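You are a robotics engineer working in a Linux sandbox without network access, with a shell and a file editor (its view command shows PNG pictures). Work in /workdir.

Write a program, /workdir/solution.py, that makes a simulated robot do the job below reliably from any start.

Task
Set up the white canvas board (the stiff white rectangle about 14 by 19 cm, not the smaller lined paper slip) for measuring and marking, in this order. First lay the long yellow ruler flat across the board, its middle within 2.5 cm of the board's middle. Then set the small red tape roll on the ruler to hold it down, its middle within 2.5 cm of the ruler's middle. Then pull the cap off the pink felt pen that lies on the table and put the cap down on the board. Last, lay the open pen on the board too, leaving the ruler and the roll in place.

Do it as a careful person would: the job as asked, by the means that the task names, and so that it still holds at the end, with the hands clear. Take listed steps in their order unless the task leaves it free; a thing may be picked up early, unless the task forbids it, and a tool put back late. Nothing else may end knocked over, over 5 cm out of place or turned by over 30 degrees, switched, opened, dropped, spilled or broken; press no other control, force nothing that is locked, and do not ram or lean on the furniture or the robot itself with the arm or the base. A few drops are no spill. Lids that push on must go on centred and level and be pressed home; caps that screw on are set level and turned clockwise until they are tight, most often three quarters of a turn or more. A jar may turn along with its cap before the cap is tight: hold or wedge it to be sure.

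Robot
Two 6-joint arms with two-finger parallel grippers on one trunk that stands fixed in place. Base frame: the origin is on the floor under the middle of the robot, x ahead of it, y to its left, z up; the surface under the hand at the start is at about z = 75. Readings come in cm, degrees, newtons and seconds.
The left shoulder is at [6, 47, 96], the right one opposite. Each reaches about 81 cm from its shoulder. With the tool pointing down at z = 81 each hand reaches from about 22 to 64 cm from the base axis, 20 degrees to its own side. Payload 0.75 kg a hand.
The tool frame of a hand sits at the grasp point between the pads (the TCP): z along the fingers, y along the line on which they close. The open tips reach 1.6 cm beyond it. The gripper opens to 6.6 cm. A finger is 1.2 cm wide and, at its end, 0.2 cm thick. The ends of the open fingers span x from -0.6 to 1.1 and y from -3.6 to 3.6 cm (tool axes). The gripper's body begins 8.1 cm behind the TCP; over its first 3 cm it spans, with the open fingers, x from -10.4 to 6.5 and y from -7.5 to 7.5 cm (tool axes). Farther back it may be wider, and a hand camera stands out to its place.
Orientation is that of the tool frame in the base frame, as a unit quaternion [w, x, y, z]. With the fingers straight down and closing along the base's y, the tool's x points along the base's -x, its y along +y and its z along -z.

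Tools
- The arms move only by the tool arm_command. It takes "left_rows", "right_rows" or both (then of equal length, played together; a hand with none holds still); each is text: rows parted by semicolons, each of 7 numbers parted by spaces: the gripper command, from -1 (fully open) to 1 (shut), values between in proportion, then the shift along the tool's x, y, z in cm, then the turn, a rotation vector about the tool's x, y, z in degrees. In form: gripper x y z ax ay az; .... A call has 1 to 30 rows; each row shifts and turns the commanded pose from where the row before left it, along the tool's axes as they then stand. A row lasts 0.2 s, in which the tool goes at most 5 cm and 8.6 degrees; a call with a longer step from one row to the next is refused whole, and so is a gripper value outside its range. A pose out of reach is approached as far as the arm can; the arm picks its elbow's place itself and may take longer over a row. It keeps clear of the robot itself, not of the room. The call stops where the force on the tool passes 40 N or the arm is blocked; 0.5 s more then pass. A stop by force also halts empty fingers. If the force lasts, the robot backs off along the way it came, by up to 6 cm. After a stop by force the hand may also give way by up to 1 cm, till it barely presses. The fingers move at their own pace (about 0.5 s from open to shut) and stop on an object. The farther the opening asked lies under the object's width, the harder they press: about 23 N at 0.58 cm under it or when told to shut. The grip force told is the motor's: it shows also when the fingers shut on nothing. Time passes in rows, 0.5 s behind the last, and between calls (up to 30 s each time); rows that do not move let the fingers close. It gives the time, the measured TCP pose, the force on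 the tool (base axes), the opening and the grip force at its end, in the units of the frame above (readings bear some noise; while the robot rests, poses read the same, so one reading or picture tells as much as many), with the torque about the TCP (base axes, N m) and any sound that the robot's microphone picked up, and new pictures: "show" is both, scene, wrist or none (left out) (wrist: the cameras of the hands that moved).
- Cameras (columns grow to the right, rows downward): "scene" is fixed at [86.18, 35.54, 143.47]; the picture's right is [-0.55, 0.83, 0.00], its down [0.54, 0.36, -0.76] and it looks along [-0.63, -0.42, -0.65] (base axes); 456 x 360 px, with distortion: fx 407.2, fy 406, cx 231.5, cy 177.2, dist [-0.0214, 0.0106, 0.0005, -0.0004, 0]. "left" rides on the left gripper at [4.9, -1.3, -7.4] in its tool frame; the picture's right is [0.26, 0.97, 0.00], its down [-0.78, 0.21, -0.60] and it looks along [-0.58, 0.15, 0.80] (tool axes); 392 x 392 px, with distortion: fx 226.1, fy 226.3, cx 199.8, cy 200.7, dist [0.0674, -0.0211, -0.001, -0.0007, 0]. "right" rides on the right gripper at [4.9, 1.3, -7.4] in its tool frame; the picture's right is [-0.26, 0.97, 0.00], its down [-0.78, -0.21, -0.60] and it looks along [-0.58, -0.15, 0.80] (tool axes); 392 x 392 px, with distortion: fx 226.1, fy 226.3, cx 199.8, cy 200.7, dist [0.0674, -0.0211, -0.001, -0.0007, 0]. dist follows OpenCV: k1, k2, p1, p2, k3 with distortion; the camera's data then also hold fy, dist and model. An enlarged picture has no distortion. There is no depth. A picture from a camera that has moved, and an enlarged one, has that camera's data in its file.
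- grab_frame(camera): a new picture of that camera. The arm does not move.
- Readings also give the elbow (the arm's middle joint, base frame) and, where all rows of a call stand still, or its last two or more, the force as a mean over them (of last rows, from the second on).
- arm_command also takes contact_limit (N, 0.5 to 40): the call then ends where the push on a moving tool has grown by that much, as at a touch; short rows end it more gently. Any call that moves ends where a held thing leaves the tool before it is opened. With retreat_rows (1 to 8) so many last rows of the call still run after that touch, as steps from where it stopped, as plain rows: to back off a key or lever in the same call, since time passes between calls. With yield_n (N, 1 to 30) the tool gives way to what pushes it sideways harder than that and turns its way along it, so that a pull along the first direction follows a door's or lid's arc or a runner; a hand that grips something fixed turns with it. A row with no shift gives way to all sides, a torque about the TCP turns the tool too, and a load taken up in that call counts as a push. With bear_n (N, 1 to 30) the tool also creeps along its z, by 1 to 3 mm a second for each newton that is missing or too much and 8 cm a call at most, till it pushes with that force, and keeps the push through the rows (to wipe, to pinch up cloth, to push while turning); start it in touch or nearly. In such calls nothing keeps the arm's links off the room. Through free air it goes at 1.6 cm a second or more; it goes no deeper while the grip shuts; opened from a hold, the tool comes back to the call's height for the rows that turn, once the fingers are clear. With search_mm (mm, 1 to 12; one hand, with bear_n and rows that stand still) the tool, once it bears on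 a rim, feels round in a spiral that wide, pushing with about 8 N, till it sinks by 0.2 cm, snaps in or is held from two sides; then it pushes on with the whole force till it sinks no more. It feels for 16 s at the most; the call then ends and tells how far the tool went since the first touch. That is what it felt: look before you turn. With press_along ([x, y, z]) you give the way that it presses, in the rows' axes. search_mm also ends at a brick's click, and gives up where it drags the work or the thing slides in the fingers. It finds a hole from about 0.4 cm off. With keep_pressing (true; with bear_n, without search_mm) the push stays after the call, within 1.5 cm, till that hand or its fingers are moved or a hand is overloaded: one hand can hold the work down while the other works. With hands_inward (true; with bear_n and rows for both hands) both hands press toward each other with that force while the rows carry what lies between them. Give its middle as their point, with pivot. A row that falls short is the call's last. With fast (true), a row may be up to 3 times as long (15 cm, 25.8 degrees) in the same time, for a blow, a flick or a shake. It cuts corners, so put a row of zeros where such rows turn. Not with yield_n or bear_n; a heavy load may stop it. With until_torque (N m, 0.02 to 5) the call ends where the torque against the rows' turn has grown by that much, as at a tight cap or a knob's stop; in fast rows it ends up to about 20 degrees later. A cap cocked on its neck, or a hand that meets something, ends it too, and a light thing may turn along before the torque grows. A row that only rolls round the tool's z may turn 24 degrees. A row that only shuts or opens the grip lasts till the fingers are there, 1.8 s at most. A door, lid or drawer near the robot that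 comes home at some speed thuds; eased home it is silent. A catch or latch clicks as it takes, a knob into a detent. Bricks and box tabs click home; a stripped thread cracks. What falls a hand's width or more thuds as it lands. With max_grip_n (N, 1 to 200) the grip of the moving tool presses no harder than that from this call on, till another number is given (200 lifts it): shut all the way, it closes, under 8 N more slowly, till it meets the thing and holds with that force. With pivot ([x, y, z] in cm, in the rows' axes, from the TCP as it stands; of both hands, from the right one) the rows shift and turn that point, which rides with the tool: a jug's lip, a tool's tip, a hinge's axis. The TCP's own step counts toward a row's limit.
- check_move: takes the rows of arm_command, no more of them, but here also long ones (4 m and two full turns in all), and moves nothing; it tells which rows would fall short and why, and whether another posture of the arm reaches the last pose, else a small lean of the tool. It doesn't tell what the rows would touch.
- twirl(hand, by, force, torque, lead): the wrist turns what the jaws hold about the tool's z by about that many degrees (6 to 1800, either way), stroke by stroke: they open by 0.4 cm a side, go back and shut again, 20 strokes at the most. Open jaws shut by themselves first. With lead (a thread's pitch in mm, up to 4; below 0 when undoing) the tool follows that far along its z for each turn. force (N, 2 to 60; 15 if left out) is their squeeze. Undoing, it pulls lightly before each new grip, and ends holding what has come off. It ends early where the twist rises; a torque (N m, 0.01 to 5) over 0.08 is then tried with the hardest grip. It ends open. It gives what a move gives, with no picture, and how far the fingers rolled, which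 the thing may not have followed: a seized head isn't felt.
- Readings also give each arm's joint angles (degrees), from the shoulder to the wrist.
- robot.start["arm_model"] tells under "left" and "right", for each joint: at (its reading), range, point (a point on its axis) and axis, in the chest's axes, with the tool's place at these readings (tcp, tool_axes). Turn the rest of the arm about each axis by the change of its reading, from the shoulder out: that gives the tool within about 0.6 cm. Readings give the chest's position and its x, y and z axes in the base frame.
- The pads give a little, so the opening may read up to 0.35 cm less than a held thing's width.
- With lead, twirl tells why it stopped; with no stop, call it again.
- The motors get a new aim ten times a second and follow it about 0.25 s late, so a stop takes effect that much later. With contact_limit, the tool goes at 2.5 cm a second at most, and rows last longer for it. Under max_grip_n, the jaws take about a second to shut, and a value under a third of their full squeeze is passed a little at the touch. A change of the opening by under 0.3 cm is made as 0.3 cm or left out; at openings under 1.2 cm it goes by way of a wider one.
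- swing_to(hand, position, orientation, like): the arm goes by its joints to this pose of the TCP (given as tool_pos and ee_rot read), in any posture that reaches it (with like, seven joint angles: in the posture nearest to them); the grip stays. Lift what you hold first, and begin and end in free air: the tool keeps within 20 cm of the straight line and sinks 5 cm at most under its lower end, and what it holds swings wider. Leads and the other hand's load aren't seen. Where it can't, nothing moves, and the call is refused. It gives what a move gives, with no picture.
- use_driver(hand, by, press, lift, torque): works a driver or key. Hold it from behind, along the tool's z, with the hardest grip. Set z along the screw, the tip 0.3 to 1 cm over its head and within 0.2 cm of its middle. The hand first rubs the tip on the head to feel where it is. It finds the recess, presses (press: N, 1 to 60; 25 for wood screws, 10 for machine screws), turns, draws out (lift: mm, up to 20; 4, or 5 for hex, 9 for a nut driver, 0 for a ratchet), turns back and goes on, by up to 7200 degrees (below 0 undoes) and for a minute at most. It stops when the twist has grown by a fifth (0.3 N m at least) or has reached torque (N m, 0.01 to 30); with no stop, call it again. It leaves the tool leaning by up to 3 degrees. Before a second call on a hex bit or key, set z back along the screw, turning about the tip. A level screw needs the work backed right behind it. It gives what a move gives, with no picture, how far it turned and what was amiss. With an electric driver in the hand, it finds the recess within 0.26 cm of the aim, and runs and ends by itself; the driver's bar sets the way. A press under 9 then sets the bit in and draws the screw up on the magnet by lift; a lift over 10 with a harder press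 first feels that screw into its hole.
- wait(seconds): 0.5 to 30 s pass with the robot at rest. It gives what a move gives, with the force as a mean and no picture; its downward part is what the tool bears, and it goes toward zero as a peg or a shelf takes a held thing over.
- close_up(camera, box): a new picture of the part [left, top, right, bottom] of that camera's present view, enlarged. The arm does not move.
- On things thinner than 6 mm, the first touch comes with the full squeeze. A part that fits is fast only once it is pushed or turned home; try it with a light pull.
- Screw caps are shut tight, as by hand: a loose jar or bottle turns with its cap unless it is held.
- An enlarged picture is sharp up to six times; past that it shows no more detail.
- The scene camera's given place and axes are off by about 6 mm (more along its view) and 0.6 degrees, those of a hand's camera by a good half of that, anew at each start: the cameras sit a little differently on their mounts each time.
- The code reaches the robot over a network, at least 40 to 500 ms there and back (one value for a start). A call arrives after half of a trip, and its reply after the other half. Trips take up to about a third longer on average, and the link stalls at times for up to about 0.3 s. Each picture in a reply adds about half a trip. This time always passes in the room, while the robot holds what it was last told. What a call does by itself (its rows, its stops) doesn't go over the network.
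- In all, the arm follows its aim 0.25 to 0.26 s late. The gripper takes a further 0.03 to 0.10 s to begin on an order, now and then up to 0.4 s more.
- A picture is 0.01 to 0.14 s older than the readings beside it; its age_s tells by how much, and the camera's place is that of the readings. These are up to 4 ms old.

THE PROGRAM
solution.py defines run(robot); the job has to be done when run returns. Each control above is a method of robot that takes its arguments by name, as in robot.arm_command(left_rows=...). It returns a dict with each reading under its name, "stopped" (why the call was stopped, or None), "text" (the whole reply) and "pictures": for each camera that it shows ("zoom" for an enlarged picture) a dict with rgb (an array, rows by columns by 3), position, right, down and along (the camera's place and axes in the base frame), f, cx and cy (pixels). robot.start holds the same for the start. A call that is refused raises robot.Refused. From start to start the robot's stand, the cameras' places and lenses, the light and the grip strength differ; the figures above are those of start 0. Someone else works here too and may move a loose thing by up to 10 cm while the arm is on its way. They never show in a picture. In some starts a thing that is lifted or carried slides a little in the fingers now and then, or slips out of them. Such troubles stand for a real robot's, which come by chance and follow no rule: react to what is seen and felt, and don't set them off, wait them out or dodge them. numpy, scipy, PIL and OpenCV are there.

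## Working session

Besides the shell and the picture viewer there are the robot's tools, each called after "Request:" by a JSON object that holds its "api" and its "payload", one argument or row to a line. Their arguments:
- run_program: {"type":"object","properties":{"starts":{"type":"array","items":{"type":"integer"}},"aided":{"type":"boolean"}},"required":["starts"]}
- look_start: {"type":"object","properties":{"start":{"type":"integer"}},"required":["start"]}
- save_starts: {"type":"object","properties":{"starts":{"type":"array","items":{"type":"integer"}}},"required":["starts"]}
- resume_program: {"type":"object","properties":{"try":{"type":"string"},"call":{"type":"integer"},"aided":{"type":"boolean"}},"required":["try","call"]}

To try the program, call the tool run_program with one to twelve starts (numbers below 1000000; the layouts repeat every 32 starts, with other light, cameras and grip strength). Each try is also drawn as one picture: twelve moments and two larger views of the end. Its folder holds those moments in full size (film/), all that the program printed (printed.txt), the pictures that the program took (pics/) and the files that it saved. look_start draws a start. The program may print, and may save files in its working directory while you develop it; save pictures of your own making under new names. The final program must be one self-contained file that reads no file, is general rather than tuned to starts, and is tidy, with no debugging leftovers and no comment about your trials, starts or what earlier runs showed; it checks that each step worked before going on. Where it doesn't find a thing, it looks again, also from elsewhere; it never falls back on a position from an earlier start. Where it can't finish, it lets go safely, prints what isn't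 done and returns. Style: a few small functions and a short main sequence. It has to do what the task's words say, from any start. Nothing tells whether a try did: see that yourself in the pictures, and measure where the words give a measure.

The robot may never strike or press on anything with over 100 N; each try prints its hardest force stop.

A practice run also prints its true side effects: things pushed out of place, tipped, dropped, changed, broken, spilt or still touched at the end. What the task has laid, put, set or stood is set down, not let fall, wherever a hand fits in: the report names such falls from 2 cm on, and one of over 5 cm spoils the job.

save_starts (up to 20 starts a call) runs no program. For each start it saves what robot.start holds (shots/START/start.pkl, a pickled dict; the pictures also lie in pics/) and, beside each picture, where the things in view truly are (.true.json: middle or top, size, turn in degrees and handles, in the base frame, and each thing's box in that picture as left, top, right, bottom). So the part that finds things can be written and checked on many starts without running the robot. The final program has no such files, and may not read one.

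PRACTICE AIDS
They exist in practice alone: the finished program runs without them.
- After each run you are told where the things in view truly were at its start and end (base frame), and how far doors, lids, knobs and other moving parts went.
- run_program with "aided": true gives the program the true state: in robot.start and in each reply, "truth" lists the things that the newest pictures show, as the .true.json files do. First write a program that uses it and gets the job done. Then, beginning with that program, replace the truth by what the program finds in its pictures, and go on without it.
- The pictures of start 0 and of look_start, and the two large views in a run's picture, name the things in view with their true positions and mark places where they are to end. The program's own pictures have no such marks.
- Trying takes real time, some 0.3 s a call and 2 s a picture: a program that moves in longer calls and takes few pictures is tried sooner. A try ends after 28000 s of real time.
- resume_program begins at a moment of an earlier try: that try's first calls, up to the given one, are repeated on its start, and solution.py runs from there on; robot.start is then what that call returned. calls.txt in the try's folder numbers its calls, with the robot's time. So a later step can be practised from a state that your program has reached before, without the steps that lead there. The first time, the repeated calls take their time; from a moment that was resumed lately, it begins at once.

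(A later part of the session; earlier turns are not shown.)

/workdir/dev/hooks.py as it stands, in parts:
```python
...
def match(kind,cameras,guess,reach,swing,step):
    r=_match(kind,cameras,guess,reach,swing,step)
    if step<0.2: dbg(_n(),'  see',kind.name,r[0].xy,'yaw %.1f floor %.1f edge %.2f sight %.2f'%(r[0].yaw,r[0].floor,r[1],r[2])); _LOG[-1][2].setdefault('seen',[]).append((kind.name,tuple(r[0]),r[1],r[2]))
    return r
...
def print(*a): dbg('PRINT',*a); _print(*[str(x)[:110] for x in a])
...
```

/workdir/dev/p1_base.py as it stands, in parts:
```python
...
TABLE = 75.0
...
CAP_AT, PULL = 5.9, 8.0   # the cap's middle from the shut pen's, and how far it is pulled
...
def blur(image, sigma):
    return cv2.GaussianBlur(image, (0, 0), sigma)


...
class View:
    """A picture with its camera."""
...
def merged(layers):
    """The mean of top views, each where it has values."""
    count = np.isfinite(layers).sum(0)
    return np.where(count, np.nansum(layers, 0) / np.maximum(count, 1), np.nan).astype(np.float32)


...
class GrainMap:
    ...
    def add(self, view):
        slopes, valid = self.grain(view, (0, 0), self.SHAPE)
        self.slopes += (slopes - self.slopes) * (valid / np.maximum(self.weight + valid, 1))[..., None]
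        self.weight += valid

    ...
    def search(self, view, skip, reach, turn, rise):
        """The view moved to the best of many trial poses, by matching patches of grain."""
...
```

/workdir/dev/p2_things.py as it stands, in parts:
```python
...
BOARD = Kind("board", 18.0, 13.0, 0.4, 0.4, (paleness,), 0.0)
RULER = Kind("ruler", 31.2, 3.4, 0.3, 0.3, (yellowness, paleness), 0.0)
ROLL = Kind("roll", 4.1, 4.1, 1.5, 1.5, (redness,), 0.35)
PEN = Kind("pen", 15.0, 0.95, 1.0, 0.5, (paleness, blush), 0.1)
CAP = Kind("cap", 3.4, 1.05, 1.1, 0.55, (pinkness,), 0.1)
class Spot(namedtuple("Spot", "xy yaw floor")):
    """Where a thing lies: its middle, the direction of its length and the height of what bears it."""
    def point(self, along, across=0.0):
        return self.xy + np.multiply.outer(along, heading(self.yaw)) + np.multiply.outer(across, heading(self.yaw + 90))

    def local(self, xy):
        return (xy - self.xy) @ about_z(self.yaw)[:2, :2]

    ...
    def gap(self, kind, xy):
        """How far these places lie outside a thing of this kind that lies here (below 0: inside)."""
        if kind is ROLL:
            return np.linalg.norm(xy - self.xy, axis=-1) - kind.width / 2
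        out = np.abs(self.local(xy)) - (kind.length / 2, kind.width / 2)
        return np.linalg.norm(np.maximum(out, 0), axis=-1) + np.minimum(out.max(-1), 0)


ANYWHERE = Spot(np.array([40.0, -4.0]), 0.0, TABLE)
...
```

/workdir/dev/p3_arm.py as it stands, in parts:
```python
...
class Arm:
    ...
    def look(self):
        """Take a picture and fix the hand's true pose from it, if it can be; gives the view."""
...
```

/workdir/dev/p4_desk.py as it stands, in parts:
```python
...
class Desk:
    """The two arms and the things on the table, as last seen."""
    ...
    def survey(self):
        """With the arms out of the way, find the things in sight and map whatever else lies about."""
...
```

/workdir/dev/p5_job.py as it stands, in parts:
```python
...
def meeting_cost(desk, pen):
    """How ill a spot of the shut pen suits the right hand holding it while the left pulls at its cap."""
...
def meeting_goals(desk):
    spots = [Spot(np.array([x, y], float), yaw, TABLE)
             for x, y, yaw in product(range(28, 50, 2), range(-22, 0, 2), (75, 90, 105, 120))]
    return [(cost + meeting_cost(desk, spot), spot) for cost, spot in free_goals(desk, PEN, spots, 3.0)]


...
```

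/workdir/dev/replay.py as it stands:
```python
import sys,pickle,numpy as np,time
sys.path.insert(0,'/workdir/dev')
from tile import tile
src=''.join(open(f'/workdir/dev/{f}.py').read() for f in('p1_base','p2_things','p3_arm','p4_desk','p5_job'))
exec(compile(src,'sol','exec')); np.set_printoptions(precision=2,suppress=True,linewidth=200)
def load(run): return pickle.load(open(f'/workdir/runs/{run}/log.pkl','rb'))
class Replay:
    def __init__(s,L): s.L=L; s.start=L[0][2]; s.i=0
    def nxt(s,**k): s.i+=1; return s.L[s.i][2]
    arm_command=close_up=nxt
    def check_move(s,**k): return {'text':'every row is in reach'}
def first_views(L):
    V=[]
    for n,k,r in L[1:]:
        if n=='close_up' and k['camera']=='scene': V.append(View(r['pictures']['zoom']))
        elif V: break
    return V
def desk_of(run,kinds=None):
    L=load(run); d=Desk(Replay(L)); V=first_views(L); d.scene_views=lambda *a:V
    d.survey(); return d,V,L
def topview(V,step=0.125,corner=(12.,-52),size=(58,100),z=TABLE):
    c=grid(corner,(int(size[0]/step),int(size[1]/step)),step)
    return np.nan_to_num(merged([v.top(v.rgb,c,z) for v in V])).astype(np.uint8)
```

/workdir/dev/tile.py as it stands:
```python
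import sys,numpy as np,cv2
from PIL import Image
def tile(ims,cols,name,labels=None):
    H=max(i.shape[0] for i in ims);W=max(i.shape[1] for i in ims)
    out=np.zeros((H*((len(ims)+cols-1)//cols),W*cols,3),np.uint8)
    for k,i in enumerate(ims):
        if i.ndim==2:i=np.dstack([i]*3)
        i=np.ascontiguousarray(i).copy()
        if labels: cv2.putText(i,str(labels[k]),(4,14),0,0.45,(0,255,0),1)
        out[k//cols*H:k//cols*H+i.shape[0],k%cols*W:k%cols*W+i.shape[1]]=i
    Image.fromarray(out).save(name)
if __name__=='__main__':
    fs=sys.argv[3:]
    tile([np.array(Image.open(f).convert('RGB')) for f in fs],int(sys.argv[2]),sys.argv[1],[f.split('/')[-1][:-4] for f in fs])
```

View /workdir/dev/t.png

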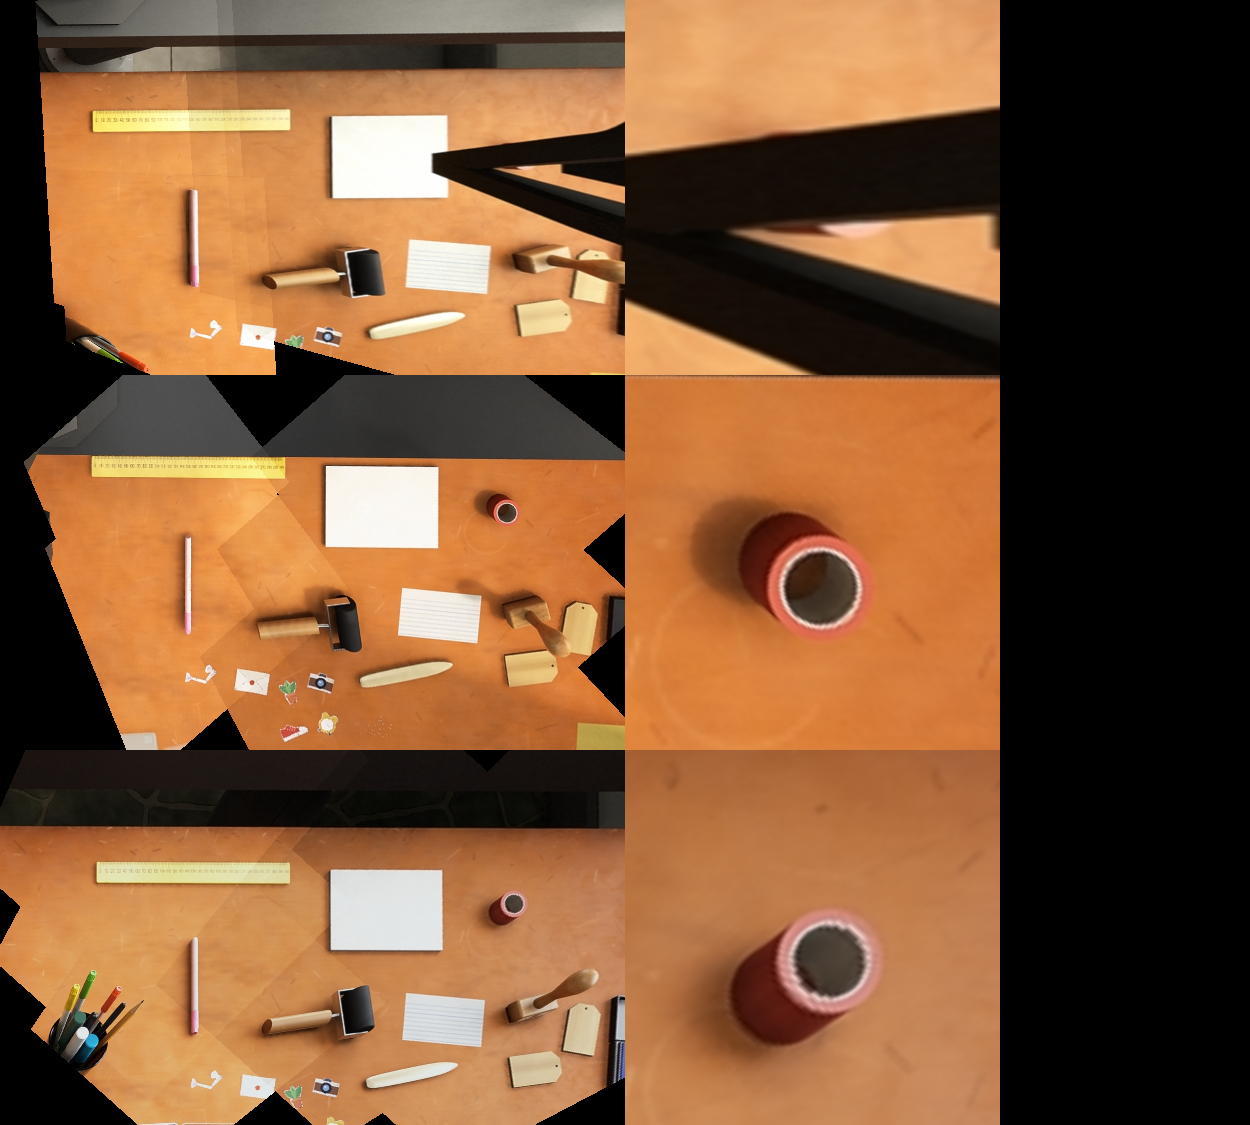

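```bash
cd /workdir; sed -n '/^#2[0-9] /p;/^#3[0-9] /p' runs/012_start7/out.txt | cut -c1-190; python3 - <<'E'
import pickle,numpy as np,glob
np.set_printoptions(precision=2,suppress=True,linewidth=200)
for s in range(32):
    p=pickle.load(open(f'shots/{s}/start.pkl','rb'))['pictures']['scene']
    print(s,np.round(p['position']).astype(int),p['rgb'].shape[:2],round(p['f']),end=' | ')
E
```

```text
#20   see ruler [ 29.21 -24.71] yaw -89.5 floor 75.0 edge 1.00 sight 1.34
#22 r open 5.6 w 5.6 grip 0.0 F [0. 1. 4.] at [ 29.11 -27.76  78.1 ] ruler[29.0, -25.0, 75.1]y90t0
#23 r move [ 29.2 -27.7  75.9] err [-0.27 -0.1  -0.05] [-0.3  0.5  0.1] F [-9. -6.  6.] w 5.6 
#24 r move [ 29.2 -27.7  75.1] err [ 0.05  0.01 -0.02] [-0.1 -0.  -0.1] F [-8. -5.  7.] w 5.6 
#25 r LOWERED [ 0.08 -0.   -0.01] Fz [3.9, 6.5, 6.6, -0.5]
#26 r open 0.0 w 3.28 grip 33.1 F [-2. -0.  0.] at [ 29.3  -27.56  75.1 ] ruler[29.2, -25.0, 75.2]y90t0
#27 r move [ 29.3 -27.6  78.8] err [ 0.01 -0.03  0.07] [-0.1 -0.1  0.1] F [ -2.  -1. -11.] w 3.28 ruler[29.2, -25.0, 78.9]y90t0
#29 r move [35.   3.  78.6] err [-0.07 -0.26 -0.88] [-0.7  0.2  0.1] F [-13. -21.   2.] w 3.28 ruler[34.9, 5.3, 77.6]y90t1
#30 r LOOK True like [0.22, 0.29] chg [ 4.53  1.44 -1.4 ] [-1.8 -0.2 -1.4] fing [ 0.19 -0.23  0.3 ]
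#31   see board [34.99  6.75] yaw -89.1 floor 75.0 edge 0.67 sight 1.08
#33 r move [35.   3.  76.2] err [ 0.13  0.   -0.53] [-0.8  0.2  0.1] F [12. 20. -6.] w 3.28 ruler[30.9, 4.2, 76.7]y91t0
#34 r move [35.   3.  75.4] err [-0.01  0.1   0.03] [ 0.   0.2 -0.3] F [ 9. 16. -3.] w 3.28 ruler[30.8, 4.4, 76.5]y91t1
#35 r LOWERED [0.05 0.14 0.03] Fz [-6.2, -3.3, -3.2]
#36 r open 4.9 w 4.92 grip 0.0 F [3. 5. 1.] at [35.1   3.13 75.48] ruler[30.9, 4.4, 75.5]y91t0
#37 r move [35.1  3.1 77. ] err [-0.05 -0.02 -0.33] [-0.3  0.3  0.1] F [-1. -1. -9.] w 4.92 
#38 r move [35.   3.1 82.7] err [-0.01 -0.17 -0.36] [-0.1  0.1 -0.2] F [-1. -2. -9.] w 4.92 
#39 r move [35.   2.9 87. ] err [-0.11  0.18  0.12] [-0.1  0.1  0. ] F [ 5.  7. -5.] w 4.92 
0 [ 86  36 143] (360, 456) 407 | 1 [ 89  10 149] (360, 456) 460 | 2 [ 87  17 144] (360, 456) 420 | 3 [ 91   2 154] (360, 456) 450 | 4 [ 86  19 149] (360, 456) 427 | 5 [ 98   9 132] (360, 456) 456 | 6 [ 99 -13 146] (360, 456) 444 | 7 [ 32 -80 132] (360, 456) 392 | 8 [-21 -40 154] (360, 456) 428 | 9 [ 73  27 159] (360, 456) 399 | 10 [106 -76 152] (360, 456) 476 | 11 [125   8 155] (360, 456) 476 | 12 [ 99   7 144] (360, 456) 446 | 13 [ 97  26 132] (360, 456) 434 | 14 [ 79 -30 152] (360, 456) 386 | 15 [105  -8 137] (360, 456) 441 | 16 [ 80  17 155] (360, 456) 423 | 17 [ 69  42 145] (360, 456) 401 | 18 [ 81  22 152] (360, 456) 419 | 19 [ 90  30 131] (360, 456) 424 | 20 [ 84  14 153] (360, 456) 427 | 21 [ 81  27 146] (360, 456) 430 | 22 [ 84  -6 156] (360, 456) 437 | 23 [ 83  33 139] (360, 456) 390 | 24 [ 65 -43 156] (360, 456) 353 | 25 [ 86  24 142] (360, 456) 436 | 26 [ 92  11 140] (360, 456) 457 | 27 [ 84  14 147] (360, 456) 440 | 28 [ 88  -3 148] (360, 456) 446 | 29 [116  27 162] (360, 456) 476 | 30 [114 -27 168] (360, 456) 476 | 31 [ 78  37 141] (360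, 456) 413 | 
```

Request:
{"api": "save_starts", "payload": {
  "starts": [100,101,102,103,104,105,106,107,108,109,110,111,112,113,114,115,116,117,118,119]
}}

```text
shots/100: start.pkl, pics/000_scene.true.json, pics/000_right.true.json, pics/000_left.true.json
shots/101: start.pkl, pics/000_scene.true.json, pics/000_right.true.json, pics/000_left.true.json
shots/102: start.pkl, pics/000_scene.true.json, pics/000_right.true.json, pics/000_left.true.json
shots/103: start.pkl, pics/000_scene.true.json, pics/000_right.true.json, pics/000_left.true.json
shots/104: start.pkl, pics/000_scene.true.json, pics/000_right.true.json, pics/000_left.true.json
shots/105: start.pkl, pics/000_scene.true.json, pics/000_right.true.json, pics/000_left.true.json
shots/106: start.pkl, pics/000_scene.true.json, pics/000_right.true.json, pics/000_left.true.json
shots/107: start.pkl, pics/000_scene.true.json, pics/000_right.true.json, pics/000_left.true.json
shots/108: start.pkl, pics/000_scene.true.json, pics/000_right.true.json, pics/000_left.true.json
shots/109: start.pkl, pics/000_scene.true.json, pics/000_right.true.json, pics/000_left.true.json
shots/110: start.pkl, pics/000_scene.true.json, pics/000_right.true.json, pics/000_left.true.json
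shots/111: start.pkl, pics/000_scene.true.json, pics/000_right.true.json, pics/000_left.true.json
shots/112: start.pkl, pics/000_scene.true.json, pics/000_right.true.json, pics/000_left.true.json
shots/113: start.pkl, pics/000_scene.true.json, pics/000_right.true.json, pics/000_left.true.json
shots/114: start.pkl, pics/000_scene.true.json, pics/000_right.true.json, pics/000_left.true.json
shots/115: start.pkl, pics/000_scene.true.json, pics/000_right.true.json, pics/000_left.true.json
shots/116: start.pkl, pics/000_scene.true.json, pics/000_right.true.json, pics/000_left.true.json
shots/117: start.pkl, pics/000_scene.true.json, pics/000_right.true.json, pics/000_left.true.json
shots/118: start.pkl, pics/000_scene.true.json, pics/000_right.true.json, pics/000_left.true.json
shots/119: start.pkl, pics/000_scene.true.json, pics/000_right.true.json, pics/000_left.true.json
```

Request:
{"api": "save_starts", "payload": {
  "starts": [120,121,122,123,124,125,126,127,128,129,130,131,132,133,134,135,136,137,138,139]
}}

```text
shots/120: start.pkl, pics/000_scene.true.json, pics/000_right.true.json, pics/000_left.true.json
shots/121: start.pkl, pics/000_scene.true.json, pics/000_right.true.json, pics/000_left.true.json
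shots/122: start.pkl, pics/000_scene.true.json, pics/000_right.true.json, pics/000_left.true.json
shots/123: start.pkl, pics/000_scene.true.json, pics/000_right.true.json, pics/000_left.true.json
shots/124: start.pkl, pics/000_scene.true.json, pics/000_right.true.json, pics/000_left.true.json
shots/125: start.pkl, pics/000_scene.true.json, pics/000_right.true.json, pics/000_left.true.json
shots/126: start.pkl, pics/000_scene.true.json, pics/000_right.true.json, pics/000_left.true.json
shots/127: start.pkl, pics/000_scene.true.json, pics/000_right.true.json, pics/000_left.true.json
shots/128: start.pkl, pics/000_scene.true.json, pics/000_right.true.json, pics/000_left.true.json
shots/129: start.pkl, pics/000_scene.true.json, pics/000_right.true.json, pics/000_left.true.json
shots/130: start.pkl, pics/000_scene.true.json, pics/000_right.true.json, pics/000_left.true.json
shots/131: start.pkl, pics/000_scene.true.json, pics/000_right.true.json, pics/000_left.true.json
shots/132: start.pkl, pics/000_scene.true.json, pics/000_right.true.json, pics/000_left.true.json
shots/133: start.pkl, pics/000_scene.true.json, pics/000_right.true.json, pics/000_left.true.json
shots/134: start.pkl, pics/000_scene.true.json, pics/000_right.true.json, pics/000_left.true.json
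shots/135: start.pkl, pics/000_scene.true.json, pics/000_right.true.json, pics/000_left.true.json
shots/136: start.pkl, pics/000_scene.true.json, pics/000_right.true.json, pics/000_left.true.json
shots/137: start.pkl, pics/000_scene.true.json, pics/000_right.true.json, pics/000_left.true.json
shots/138: start.pkl, pics/000_scene.true.json, pics/000_right.true.json, pics/000_left.true.json
shots/139: start.pkl, pics/000_scene.true.json, pics/000_right.true.json, pics/000_left.true.json
```

```bash
cd /workdir; python3 - <<'E'
import pickle,numpy as np,json
for s in range(100,140):
    p=pickle.load(open(f'shots/{s}/start.pkl','rb'))['pictures']['scene']
    r=[t for t in json.load(open(f'shots/{s}/pics/000_scene.true.json'))['things'] if t['name']=='canvas board']
    print(s,*np.round(p['position']).astype(int),'b',r[0]['centre'][0] if r else None,end=' | ')
E
echo; grep -h LOOK runs/012*/out.txt | python3 -c "
import sys,re,numpy as np
rows=[]
for l in sys.stdin:
    lk=eval(re.search(r'like (\[.*?\])',l).group(1)); m=re.findall(r'\[([-\d\. e]+)\]',l.split('chg')[1]); c=np.array(m[0].split(),float); t=np.array(m[1].split(),float)
    rows.append((max(lk),lk,round(np.linalg.norm(c),1),round(c[2],1),round(np.linalg.norm(t),1)))
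rows.sort(key=lambda r:r[0]); print(len(rows)); print(np.percentile([r[0] for r in rows],[5,25,50,75,95]))
print('; '.join(f'{r[1]} d{r[2]} z{r[3]} t{r[4]}' for r in rows if r[0]<0.42))
"
```

```text
100 80 -5 159 b 35.0 | 101 71 -48 149 b 30.0 | 102 104 -18 138 b 40.0 | 103 118 -7 172 b 35.0 | 104 82 11 152 b 30.0 | 105 81 46 139 b 40.0 | 106 128 24 153 b 35.0 | 107 116 14 166 b 30.0 | 108 87 -37 150 b 40.0 | 109 100 7 187 b 35.0 | 110 85 42 183 b 30.0 | 111 86 23 152 b 40.0 | 112 91 -17 148 b 35.0 | 113 127 8 153 b 30.0 | 114 90 -44 187 b 35.0 | 115 88 -74 168 b 30.0 | 116 70 -66 135 b 35.0 | 117 101 64 152 b 30.0 | 118 79 -32 155 b 35.0 | 119 85 28 140 b 30.0 | 120 87 -26 145 b 30.0 | 121 117 8 166 b 30.0 | 122 -18 -44 154 b 30.0 | 123 89 4 146 b 30.0 | 124 82 24 146 b 30.0 | 125 85 -17 150 b 30.0 | 126 73 -59 137 b 30.0 | 127 -16 -34 160 b 30.0 | 128 66 -57 151 b 40.0 | 129 103 -2 133 b 35.0 | 130 81 5 154 b 30.0 | 131 85 -51 143 b 40.0 | 132 80 -60 133 b 35.0 | 133 -11 48 146 b 30.0 | 134 81 -83 171 b 40.0 | 135 99 -12 140 b 35.0 | 136 109 58 148 b 30.0 | 137 76 22 159 b 40.0 | 138 82 47 131 b 35.0 | 139 75 46 135 b 30.0 | 
195
[0.277 0.52  0.61  0.695 0.79 ]
[0.0, 0.13] d0.0 z0.0 t0.0; [0.12, 0.17] d0.0 z0.0 t0.0; [0.17, 0.0] d0.0 z0.0 t0.0; [0.0, 0.19] d0.0 z0.0 t0.0; [0.0, 0.19] d0.0 z0.0 t0.0; [0.0, 0.23] d0.0 z0.0 t0.0; [0.24, 0.24] d0.0 z0.0 t0.0; [0.25, 0.17] d0.0 z0.0 t0.0; [0.21, 0.27] d0.6 z0.1 t0.6; [0.27, 0.27] d0.0 z0.0 t0.0; [0.28, 0.27] d0.2 z0.1 t0.9; [0.28, 0.27] d0.5 z0.3 t1.2; [0.22, 0.29] d5.0 z-1.4 t2.3; [0.3, 0.31] d0.5 z0.1 t1.2; [0.31, 0.31] d0.3 z-0.2 t2.0; [0.34, 0.33] d1.0 z0.3 t1.4; [0.35, 0.36] d0.3 z-0.1 t0.4; [0.36, 0.36] d0.1 z0.0 t0.5; [0.36, 0.35] d0.0 z-0.0 t0.1; [0.36, 0.36] d0.3 z-0.2 t1.4; [0.38, 0.0] d0.5 z0.0 t1.3; [0.38, 0.38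] d0.2 z-0.0 t0.2; [0.38, 0.38] d0.1 z-0.0 t0.1; [0.38, 0.37] d0.3 z-0.3 t0.9; [0.39] d1.3 z-0.1 t2.2; [0.0, 0.39] d1.3 z-0.2 t0.8; [0.39, 0.4] d0.1 z-0.0 t0.2; [0.41, 0.29] d0.3 z-0.2 t1.3; [0.4, 0.41] d0.8 z0.7 t1.4; [0.41, 0.4] d0.3 z-0.3 t0.8
```

```bash
cd /workdir/dev; cat > data.py <<'E'
# surveys with truth, from aided logs -> cache
from replay import *
import glob,os
NAMES={'canvas board':'board','ruler':'ruler','paper tape roll':'roll','felt pen':'pen','felt pen cap':'cap'}
KINDS={k.name:k for k in (BOARD,RULER,ROLL,PEN,CAP)}
def surveys(run):
    L=load(run); T={}; out=[]; V=[]; 
    def upd(r):
        got=set()
        for t in r.get('truth',[]):
            if t['name'] in NAMES and t['centre'][2]<81:
                n=NAMES[t['name']]; yaw=t['yaw']-(90 if n in('pen','cap') else 0); got.add(n)
                T[n]=(np.array(t['centre'][:2]),yaw,t['centre'][2])
        return got
    for i,(n,k,r) in enumerate(L+[('end',{},{})]):
        if n=='close_up' and k['camera']=='scene': V.append(View(r['pictures']['zoom']))
        else:
            if len(V)>=4: out.append((i-1,V,dict(T)))
            V=[]
        upd(r)
    return out
def offset(V,T):
    s=match(BOARD,[V],Spot(T['board'][0],T['board'][1],TABLE),3,3,0.25)[0]; return s.xy-T['board'][0]
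def floor_of(n,z): return max(TABLE,z-KINDS[n].height/2-0.02)
E
cat > t_det.py <<'E'
from data import *
from multiprocessing import Pool
cv2.setNumThreads(1)
class Hide(View):
    def top(s,image,cells,h):
        t=View.top(s,image,cells,h); t[s.spot.gap(s.kind,cells)<1.2]=np.nan; return t
def job(a):
    run,names=a; S=surveys(run); off=offset(*S[0][1:]); res=[]; last={}
    for i,V,T in S:
        for n in names:
            if n not in T: continue
            if n=='cap' and np.linalg.norm(T['cap'][0]-T['pen'][0])>7 and T['cap'][2]<75.7: continue
            kind=KINDS[n]; key=(np.round(T[n][0]/1.5).tolist(),n=='ruler' and T['roll'][2]>76)
            if last.get(n)==key: continue
            last[n]=key
            g=Spot(T[n][0]+off,T[n][1],floor_of(n,T[n][2]))
            s=match(kind,[V],g,3,20,0.25)[0]; s,e,si=match(kind,[V],s,1.2,60/kind.length,0.08)[:3]
            H=[]
            for v in V: h=copy.copy(v); h.__class__=Hide; h.spot=g; h.kind=kind; H.append(h)
            if i==S[0][0] or i==S[-1][0]:
                f=match(kind,[H],ANYWHERE,42,90,0.25)[0]; f,fe,fs=match(kind,[H],f,1.2,60/kind.length,0.08)[:3]
                fl=f'F{f.xy.round().astype(int)}e{fe:.2f}s{fs:.2f}'
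            else: fl=''
            res.append((n,f"{run[4:].replace('start','')}#{i}{'B' if g.floor>75.2 else ''} d{np.linalg.norm(s.xy-g.xy):.1f} e{e:.2f} s{si:.2f} {fl}"))
    return res
if __name__=='__main__':
    names=sys.argv[1].split(','); runs=[f.split('/')[-2] for p in sys.argv[2:] for f in sorted(glob.glob(f'/workdir/runs/{p}*/log.pkl'))]
    R=sum(Pool(2).map(job,[(r,names) for r in runs],1),[])
    for n in names: print(n.upper(),' | '.join(t for k,t in R if k==n))
E
time python3 t_det.py roll,pen,cap,ruler 012 009
```

```text
ROLL 10#7 d0.2 e0.87 s0.47 F[65 -9]e0.55s0.86 | 10#89 d0.2 e0.82 s0.44  | 10#155B d0.0 e1.00 s0.56  | 3#9 d0.2 e0.97 s0.56 F[ 60 -13]e0.41s1.00 | 3#96B d0.1 e1.00 s1.00  | 3#218B d0.1 e1.00 s1.00 F[36 -2]e0.43s0.97 | 4#9 d0.2 e1.00 s0.89 F[51 26]e0.57s0.33 | 4#140B d0.2 e1.00 s1.00  | 5#7 d0.5 e1.00 s0.64 F[ 19 -17]e0.86s0.14 | 5#135B d0.1 e1.00 s0.83  | 7#8 d0.1 e0.61 s0.08 F[ 64 -10]e0.56s0.58 | 7#157B d0.4 e0.95 s0.64  | 7#316 d0.7 e0.85 s0.31  | 7#384B d0.4 e1.00 s0.81  | 7#769 d0.8 e0.99 s0.28  | 7#809B d0.4 e0.96 s0.86 F[ 64 -10]e0.55s0.58 | 8#7 d0.2 e1.00 s0.50 F[ 58 -10]e0.47s1.00 | 8#119 d0.3 e0.99 s0.36  | 8#193B d0.0 e1.00 s0.83  | 1#9 d0.3 e1.00 s0.97 F[ 53 -14]e0.42s0.94 | 1#80B d0.0 e1.00 s1.00 
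PEN 10#7 d0.5 e1.00 s1.00 F[62 10]e0.76s1.00 | 10#192 d0.8 e1.00 s1.00  | 10#307B d0.1 e0.99 s1.00  | 3#9 d0.2 e1.00 s1.00 F[ 34 -17]e0.86s1.00 | 3#138 d0.4 e1.00 s1.00  | 3#218B d1.2 e0.96 s1.00 F[38  6]e0.79s1.00 | 4#9 d0.1 e1.00 s1.00 F[ 29 -33]e0.86s1.00 | 4#179 d0.4 e1.00 s1.00  | 4#256B d0.5 e0.99 s1.00 F[33  6]e0.73s1.00 | 5#7 d0.7 e1.00 s1.00 F[ 24 -32]e0.86s1.00 | 5#170 d0.7 e1.00 s1.00  | 5#248B d0.5 e0.95 s1.00 F[28  4]e0.80s0.89 | 7#8 d0.6 e0.98 s1.00 F[62 11]e1.00s1.00 | 7#198 d0.7 e1.00 s1.00  | 7#276B d0.8 e0.91 s1.00  | 8#7 d0.1 e1.00 s1.00 F[57 10]e1.00s1.00 | 8#232 d0.4 e1.00 s1.00  | 8#306B d0.4 e0.99 s1.00 F[57 10]e1.00s1.00 | 1#9 d0.7 e1.00 s1.00 F[ 28 -18]e0.83s1.00 | 1#118 d0.2 e1.00 s1.00  | 1#195B d0.6 e0.99 s1.00 F[31  4]e0.77s1.00
CAP 10#7 d0.6 e1.00 s1.00 F[49  0]e0.00s0.00 | 10#192 d0.3 e1.00 s1.00  | 10#307B d0.4 e0.98 s1.00  | 3#9 d0.5 e0.83 s1.00 F[26 -4]e0.00s0.00 | 3#138 d0.2 e0.97 s1.00  | 3#218B d0.0 e1.00 s1.00 F[37 -1]e0.00s0.00 | 4#9 d0.4 e0.92 s1.00 F[49 -2]e0.00s0.00 | 4#179 d0.1 e1.00 s1.00  | 4#256B d0.2 e1.00 s1.00 F[49 -2]e0.00s0.00 | 5#7 d0.6 e0.65 s1.00 F[59 -4]e0.65s0.22 | 5#170 d0.4 e1.00 s1.00  | 5#248B d0.2 e1.00 s1.00 F[43 -2]e0.00s0.00 | 7#8 d0.3 e1.00 s1.00 F[31 -3]e0.00s0.00 | 7#198 d0.5 e1.00 s1.00  | 7#276B d0.5 e1.00 s1.00  | 8#7 d0.2 e1.00 s1.00 F[46 -1]e0.00s0.00 | 8#232 d0.2 e1.00 s1.00  | 8#306B d0.2 e1.00 s0.94 F[46 -1]e0.00s0.00 | 1#9 d0.6 e0.74 s1.00 F[47 -2]e0.00s0.00 | 1#118 d0.4 e1.00 s1.00  | 1#195B d0.2 e1.00 s1.00 F[47 -2]e0.00s0.00
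RULER 10#7 d0.2 e1.00 s1.00 F[ 71 -17]e0.76s0.42 | 10#44B d0.1 e1.00 s0.92  | 10#155B d0.2 e1.00 s0.82  | 3#9 d0.2 e1.00 s1.00 F[35 -1]e0.57s0.82 | 3#53B d0.1 e1.00 s1.00  | 3#96B d0.2 e0.95 s1.00  | 3#218B d0.3 e0.95 s1.00 F[36 -1]e0.60s0.63 | 4#9 d0.2 e1.00 s1.00 F[52 24]e0.69s0.45 | 4#28 d0.2 e1.00 s1.00  | 4#59 d0.2 e1.00 s1.00  | 4#98B d0.1 e1.00 s1.00  | 4#140B d0.2 e0.95 s1.00  | 5#7 d0.5 e1.00 s1.00 F[59  1]e0.99s0.18 | 5#56 d0.7 e1.00 s1.00  | 5#97B d0.1 e1.00 s0.97  | 5#135B d0.1 e0.95 s0.87  | 7#8 d0.3 e1.00 s1.00 F[ 19 -25]e1.00s0.32 | 7#48B d0.1 e0.81 s0.82  | 7#90B d0.7 e0.89 s1.00  | 7#157B d0.1 e0.70 s0.53  | 7#316B d0.3 e0.81 s0.82  | 7#384B d0.2 e0.78 s0.61  | 7#769B d0.2 e0.80 s0.71  | 7#809B d0.6 e0.74 s0.61 F[19 38]e1.00s0.39 | 8#7 d0.4 e1.00 s0.58 F[58 -2]e0.47s0.97 | 8#69 d0.4 e1.00 s1.00  | 8#106B d0.0 e1.00 s0.95  | 8#193B d0.2 e0.94 s0.95  | 1#9 d0.6 e1.00 s1.00 F[28 -1]e0.53s0.71 | 1#44B d0.1 e1.00 s1.00  | 1#80B d0.0 e0.92 s1.00 
real	0m52.268s
user	1m27.425s
sys	0m3.629s
```

```bash
cd /workdir/dev; cat > t1.py <<'E'
from data import *
def prof(V,a,b,z,n=17):
    pts=np.linspace(a,b,n)[None]
    return merged([v.top(blur(v.rgb,0.7),pts,z) for v in V])[0]
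def show(name,P):
    m=P.max(1)+1
    print(name.ljust(9),'pale',(100*P.min(1)/m).round().astype(int),'b/g',(100*P[:,2]/P[:,1]).round().astype(int)[5:12])
for run,b in(('012_start7',[61.54,10.84]),('012_start8',[57.3,9.8]),('012_start10',[61.9,10.35])):
    S=surveys(run); i,V,T=S[0]; off=offset(V,T)
    g=Spot(np.array(b),-78,75); show('burn',prof(V,g.point(2,-2),g.point(2,2),75.5))
    g=Spot(T['pen'][0]+off,0,75); show('pen',prof(V,g.point(-4,-2),g.point(-4,2),75.5))
    c=g.point(CAP_AT)
for run in ('012_start5','012_start3','009_start1'):
    S=surveys(run); i,V,T=S[0]; off=offset(V,T); g=match(PEN,[V],Spot(T['pen'][0]+off,0,75),1.2,3,0.08)[0]
    P=prof(V,g.point(CAP_AT,-1),g.point(CAP_AT,1),75.55,11); print(run,P.round().astype(int).tolist())
E
python3 t1.py
```

```text
burn      pale [36 35 32 42 79 95 94 88 83 80 78 76 71 51 37 36 36] b/g [95 95 89 86 84 82 81]
pen       pale [32 31 28 25 22 33 54 70 85 93 81 42 35 35 35 35 35] b/g [62 84 93 97 99 90 61]
burn      pale [25 24 31 61 73 74 74 72 70 70 71 67 48 31 29 29 29] b/g [80 80 78 77 77 77 77]
pen       pale [28 27 27 26 26 25 29 67 84 95 82 31 29 29 29 29 29] b/g [46 54 91 96 99 91 52]
burn      pale [41 41 41 41 55 88 90 88 89 92 95 97 95 71 40 41 42] b/g [91 91 90 91 93 96 97]
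pen       pale [36 35 34 32 30 27 24 40 65 83 96 88 46 38 38 39 39] b/g [ 49  48  71  91  98 100  95]
012_start5 [[168, 91, 45], [160, 85, 44], [185, 105, 94], [252, 215, 230], [253, 252, 255], [251, 254, 254], [251, 254, 254], [254, 252, 254], [219, 170, 158], [200, 106, 57], [227, 132, 69]]
012_start3 [[140, 73, 37], [132, 67, 36], [160, 84, 78], [237, 155, 180], [255, 224, 238], [255, 251, 251], [253, 253, 251], [253, 242, 236], [197, 116, 86], [218, 114, 61], [237, 132, 71]]
009_start1 [[215, 123, 63], [207, 116, 59], [204, 122, 95], [255, 218, 236], [255, 248, 255], [255, 255, 255], [255, 254, 255], [255, 226, 243], [195, 125, 119], [177, 95, 52], [213, 124, 68]]
```

```bash
cd /workdir/dev; cat > t1.py <<'E'
from data import *
L=load('012_start7'); last=None
for i,(n,k,r) in enumerate(L):
    for t in r.get('truth',[]):
        if t['name']=='roller drum' and t['now']!=last: last=t['now']; print(i,last,end='; ')
print()
for run,idx in (('012_start10',192),('012_start7',157),('012_start7',198),('012_start8',193),('012_start3',96),('012_start4',140)):
    L=load(run); V=[V for i,V,T in surveys(run) if i==idx][0]
    d=Desk(Replay(L)); d.scene_views=lambda *a:V; d.survey(); p=d.spots[PEN]
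    d.spots[PEN]=p._replace(yaw=p.yaw+180*(p.local(d.spots[CAP].xy)[0]<0))
    G=meeting_goals(d); print(run,idx,round(meeting_cost(d,d.spots[PEN]),1),sorted([(round(float(c),1),*s.xy.astype(int).tolist(),s.yaw) for c,s in G])[:6])
E
python3 t1.py; grep -E "^#2[123][0-9] l" ../runs/012_start7/out.txt | cut -c1-150
```

```text
0 0.6; 221 6.9; 228 6.7; 
012_start10 192 inf [(3.4, 34, -20, 105), (3.5, 34, -22, 105), (3.8, 32, -22, 90), (3.8, 38, -20, 120), (3.8, 46, -8, 90), (4.0, 36, -20, 105)]
012_start7 157 inf [(2.0, 48, -8, 105), (2.4, 48, -10, 105), (3.7, 44, -12, 90), (3.9, 44, -18, 120), (4.0, 48, -12, 105), (4.1, 48, -6, 105)]
012_start7 198 1.8 [(1.8, 48, -8, 105), (2.7, 48, -10, 105), (3.5, 44, -18, 120), (3.8, 44, -12, 90), (3.8, 48, -6, 105), (4.3, 48, -12, 105)]
012_start8 193 inf [(2.3, 40, -10, 90), (2.4, 40, -12, 90), (2.4, 40, -4, 90), (2.4, 40, -2, 90), (2.5, 44, -16, 105), (2.6, 40, -6, 90)]
012_start3 96 inf [(3.5, 38, -20, 105), (3.8, 32, -20, 90), (4.6, 36, -20, 105), (4.7, 32, -22, 90), (4.7, 34, -20, 90), (4.9, 42, -20, 120)]
012_start4 140 inf [(3.2, 34, -22, 105), (4.2, 48, -12, 105), (4.3, 32, -22, 105), (4.5, 28, -22, 90), (4.6, 30, -22, 90), (4.6, 30, -20, 90)]
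#216 l move [46.4 -1.7 87.3] err [-0.68 -0.32 -0.47] [ 1.   0.3 -0.8] F [-14.  17.   2.] w 6.57 
#217 l move [46.4 -1.7 82.8] err [-0.19 -0.35  0.04] [ 0.1 -0.1 -0.5] F [ 2. -4.  5.] w 6.57 
#218 l LOOK True like [0.56] chg [-0.03  0.37 -0.22] [-0.4 -0.4 -0.2] fing [0.37 0.25 0.75]
#221 l move [46.7 -1.8 78.3] err [-0.12 -0.08 -0.13] [-0.1  0.3 -0.2] F [-14.  13.   5.] w 6.57 
#222 l LOOK True like [0.52] chg [ 0.09 -0.13 -0.08] [-0.3  0.1 -0.2] fing [0.37 0.25 0.75]
#225 l open 3.2 w 3.27 grip 0.2 F [-14.  14.   5.] at [46.78 -1.93 78.08] felt pen[48.3, -8.5, 75.5]y-165t90 felt pen cap[46.7, -2.5, 75.6]y-165t90
#226 l move [46.7 -1.7 76.2] err [ 0.11 -0.14 -0.03] [-0.5  0.1  0.2] F [ 3. -2.  4.] w 3.27 
#227 l move [46.7 -1.7 75.4] err [ 0.03 -0.04 -0.02] [ 0.2 -0.3  0.1] F [ 5. -4.  4.] w 3.27 
#228 l LOWERED [ 0.02  0.03 -0.05] Fz [4.6, 4.1, 4.4, -0.7]
#229 l open 0.0 w 0.9 grip 33.1 F [-3.  3. -0.] at [46.8  -1.73 75.4 ] felt pen[48.3, -8.5, 75.6]y-165t90 felt pen cap[46.7, -2.5, 75.6]y-165t90
#231 l move [46.8 -1.7 76.4] err [-0.32  0.24 -0.5 ] [0.7 0.5 0.1] F [ 1. -1. -7.] w 0.9 felt pen[48.0, -8.3, 76.1]y-165t90 felt pen cap[46.4, -2.3, 7
#232 l move [44.3  6.2 75.9] err [ 0.    0.06 -0.06] [ 0.2  0.  -0.1] F [ 13.  -9. -10.] w 0.89 ruler[35.7, 5.8, 75.5]y73t0 paper tape roll[35.9, 6.4,
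#234 l move [44.3  6.3 78.8] err [-0.03  0.21 -0.27] [0.7 0.1 0.1] F [  9.  -6. -10.] w 0.89 ruler[35.7, 5.8, 75.5]y73t0 paper tape roll[35.9, 6.4, 76
#237 l move [32.4 12.7 78.8] err [ 0.05 -0.14  0.04] [-0.1 -0.2  0.1] F [-9.  8.  2.] w 0.89 ruler[35.7, 5.8, 75.5]y73t0 paper tape roll[35.9, 6.4, 76
#238 l LOOK True like [0.42, 0.43] chg [0.68 0.05 0.25] [ 0.4 -0.7 -0.2] fing [0.37 0.25 0.75]
```

```bash
cd /workdir; sed -n '/STEP set the roll/,/STEP pull/p' runs/012_start5/out.txt | cut -c1-200 | sed 's/paper tape //' | sed -n '4,22p'; grep -A6 -B3 "left the tool" runs/012_start4/out.txt | cut -c1-170
```

```text
#101 l move [30.8 24.4 82.5] err [-0.11 -0.12 -0.01] [ 0.1  0.2 -0.7] F [ 0. -2.  7.] w 6.59 
#102 l LOOK True like [0.63] chg [ 0.31 -0.58 -0.21] [-2.7  0.9  3.2] fing [ 0.14 -0.27 -0.18]
#103   see roll [30.8  24.42] yaw 0.0 floor 75.0 edge 1.00 sight 1.33
#105 l move [30.8 24.4 78. ] err [ 0.03 -0.14  0.11] [-0.  -0.1 -0.1] F [ 2. -1.  7.] w 6.59 
#106 l LOOK True like [0.67] chg [-0.02 -0.02  0.1 ] [ 0.6 -0.2  0.4] fing [ 0.14 -0.27 -0.18]
#107   see roll [30.76 24.37] yaw 0.0 floor 75.0 edge 0.97 sight 1.39
#109 l open 6.3 w 6.3 grip 0.1 F [-1.  1.  3.] at [30.72 24.31 78.03] roll[30.0, 25.0, 75.7]y90t0
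#110 l move [30.8 24.4 76.1] err [-0.03 -0.1   0.07] [0.  0.  0.1] F [ 0. -2.  5.] w 6.3 
#111 l move [30.8 24.4 75.4] err [-0.01  0.13  0.02] [ 0.1 -0.   0.4] F [ 1. -2.  7.] w 6.3 
#112 l LOWERED [ 0.01  0.19 -0.01] Fz [3.2, 5.2, 6.8, -3.6]
#113 l open 0.0 w 3.92 grip 33.2 F [ 4. -4.  0.] at [30.76 24.59 75.33] roll[30.3, 25.1, 75.8]y88t0
#114 l move [30.8 24.6 78.8] err [0.04 0.09 0.02] [-0.1  0.2 -0.2] F [ 3. -1. -8.] w 3.92 roll[30.3, 25.1, 79.3]y88t0
#116 l move [31.   5.5 78.5] err [ 0.07  0.08 -0.37] [ 0.6 -0.2  0.4] F [-7. 15.  2.] w 3.92 ruler[30.4, 5.7, 75.5]y91t0 roll[30.5, 6.0, 78.5]y88t1
#117 l LOOK True like [0.34, 0.33] chg [-0.94  0.34  0.27] [ 0.4 -0.2  1.3] fing [ 0.14 -0.27 -0.18]
#119   see ruler [30.91  5.29] yaw 89.6 floor 75.4 edge 0.76 sight 1.13
#121 l move [31.   5.5 76.6] err [ 0.1   0.07 -0.19] [ 0.1 -0.1  0.3] F [-8. 13.  5.] w 3.92 ruler[30.4, 5.7, 75.5]y91t0 roll[31.5, 5.7, 76.5]y86t1
#122 l move [31.   5.5 75.8] err [ 0.24 -0.14  0.6 ] [-0.5 -0.4  0. ] F [ 1. -3. 14.] w 3.92 ruler[30.4, 5.7, 75.6]y91t0 roll[31.6, 5.5, 76.4]y86t0
#123 l LOWERED [ 0.26 -0.16  0.59] Fz [4.9, 14.1, -1.2]
#124 l open 5.5 w 5.52 grip 0.1 F [ 2. -4. -2.] at [31.27  5.33 76.34] ruler[30.4, 5.7, 75.5]y91t0 roll[31.6, 5.5, 76.4]y86t0
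#44 r open 0.0 w 3.3 grip 21.5 F [ 2.  1. -0.] at [ 33.22 -34.14  75.2 ] ruler[32.7, -33.5, 75.2]y90t0
#45 r move [ 33.2 -34.1  78.8] err [-0.1   0.07 -0.08] [ 0.3 -0.1  0.2] F [ -2.   1. -10.] w 3.3 ruler[32.5, -33.5, 78.7]y90t0
#47 r move [35.5  4.5 78.7] err [ -1.92 -28.38  -0.24] [ 0.7 -0.4  0. ] F [-2. -2.  1.] w 0.0 ruler[33.2, -26.4, 75.1]y90t0
PRINT the right hand stopped in row 11 (right hand): the held thing left the tool; the commanded pose is now the measured one
#48 r open 1.6 w 1.59 grip 0.1 F [2. 2. 1.] at [ 33.63 -23.81  78.45] ruler[33.2, -26.4, 75.1]y90t0
#49 r move [ 33.6 -23.8  79.9] err [-0.17 -0.13 -0.23] [-0.2  0.2 -0. ] F [ -2.  -2. -11.] w 1.59 
#50 r move [ 33.5 -23.9  85.7] err [-0.18 -0.15 -0.3 ] [-0.1  0.5 -0.1] F [ -1.  -2. -10.] w 1.59 
#51 r move [ 33.  -46.1 114. ] err [-0.13 -0.18 -0.1 ] [ 0.3  0.  -0.6] F [-12.   1. -13.] w 1.59 
#52 r open 6.6 w 6.6 grip 0.1 F [-11.   0. -12.] at [ 32.89 -46.23 113.91] 
#59   see board [35.53  5.08] yaw -89.9 floor 75.0 edge 1.00 sight 1.00
```

```bash
cd /workdir/dev; cat > t_place.py <<'E'
import re,sys,glob,numpy as np
np.set_printoptions(precision=1,suppress=True)
arr=lambda s:np.array(s.replace(',',' ').split(),float)
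for f in [f for p in sys.argv[1:] for f in sorted(glob.glob(f'/workdir/runs/{p}*/out.txt'))]:
    lines=open(f).read().split('\n'); out=[]; held={}; kind=None; look={}
    for i,l in enumerate(lines):
        w=l.split()
        if l.startswith('TAKE'): kind=w[1]
        if len(w)>3 and w[2]=='open':
            at=arr(re.search(r'at \[(.*?)\]',l).group(1)); k=held.get(w[1],(kind,))[0]
            m=re.search({'ruler':'ruler','roll':'roll','pen':'felt pen','cap':'pen cap'}[k]+r'\[(.*?)\]',l) if k else None
            if w[3]=='0.0' and m and w[1] not in held: held[w[1]]=(kind,at,arr(m.group(1))); look.pop(w[1],None)
            elif w[3]!='0.0' and w[1] in held:
                k,a0,t0=held.pop(w[1])
                if m and k in('ruler','roll') and w[1] in look:
                    err=((arr(m.group(1))-t0)-(at-a0))[:2]; lk,c=look[w[1]]
                    out.append(f'{k[:2]} L{lk} err{err} nofix{err+c[:2]}')
        if len(w)>3 and w[2]=='LOOK': look[w[1]]=(max(eval(re.search(r'like (\[.*?\])',l).group(1))),arr(re.search(r'chg \[(.*?)\]',l).group(1)))
    print(f.split('/')[-2][4:],' | '.join(out))
E
python3 t_place.py 012
```

```text
start10 ru L0.13 err[ 0.4 -0.2] nofix[ 0.4 -0.2] | ro L0.47 err[-0.1 -0.3] nofix[ 0.1 -0.1]
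start3 ru L0.17 err[-0.8  0.2] nofix[-0.8  0.2] | ro L0.58 err[-0.1 -0.1] nofix[-0.3  0. ]
start4 ru L0.23 err[-0.3 -0.1] nofix[-0.3 -0.1] | ro L0.41 err[ 0.1 -0.1] nofix[ 0.2 -0.3]
start5 ru L0.27 err[-0.2  0.4] nofix[-0.4 -0. ] | ro L0.34 err[ 0.8 -0.3] nofix[-0.1 -0. ]
start7 ru L0.29 err[-4.1 -1.3] nofix[0.4 0.2] | ru L0.25 err[0.1 0.1] nofix[0.1 0.1] | ro L0.36 err[-0.   0.6] nofix[0.2 0.5] | ro L0.19 err[ 0.1 -0.1] nofix[ 0.1 -0.1] | ro L0.36 err[-0.   0.2] nofix[-0.1  0.2] | ro L0.36 err[-0.4  0.2] nofix[-0.1  0.1] | ro L0.38 err[-0.1 -0.3] nofix[-0.1 -0.2]
start8 ru L0.28 err[ 0.2 -0. ] nofix[0.6 0.1] | ro L0.44 err[0.1 0.4] nofix[ 0.2 -0. ]
```

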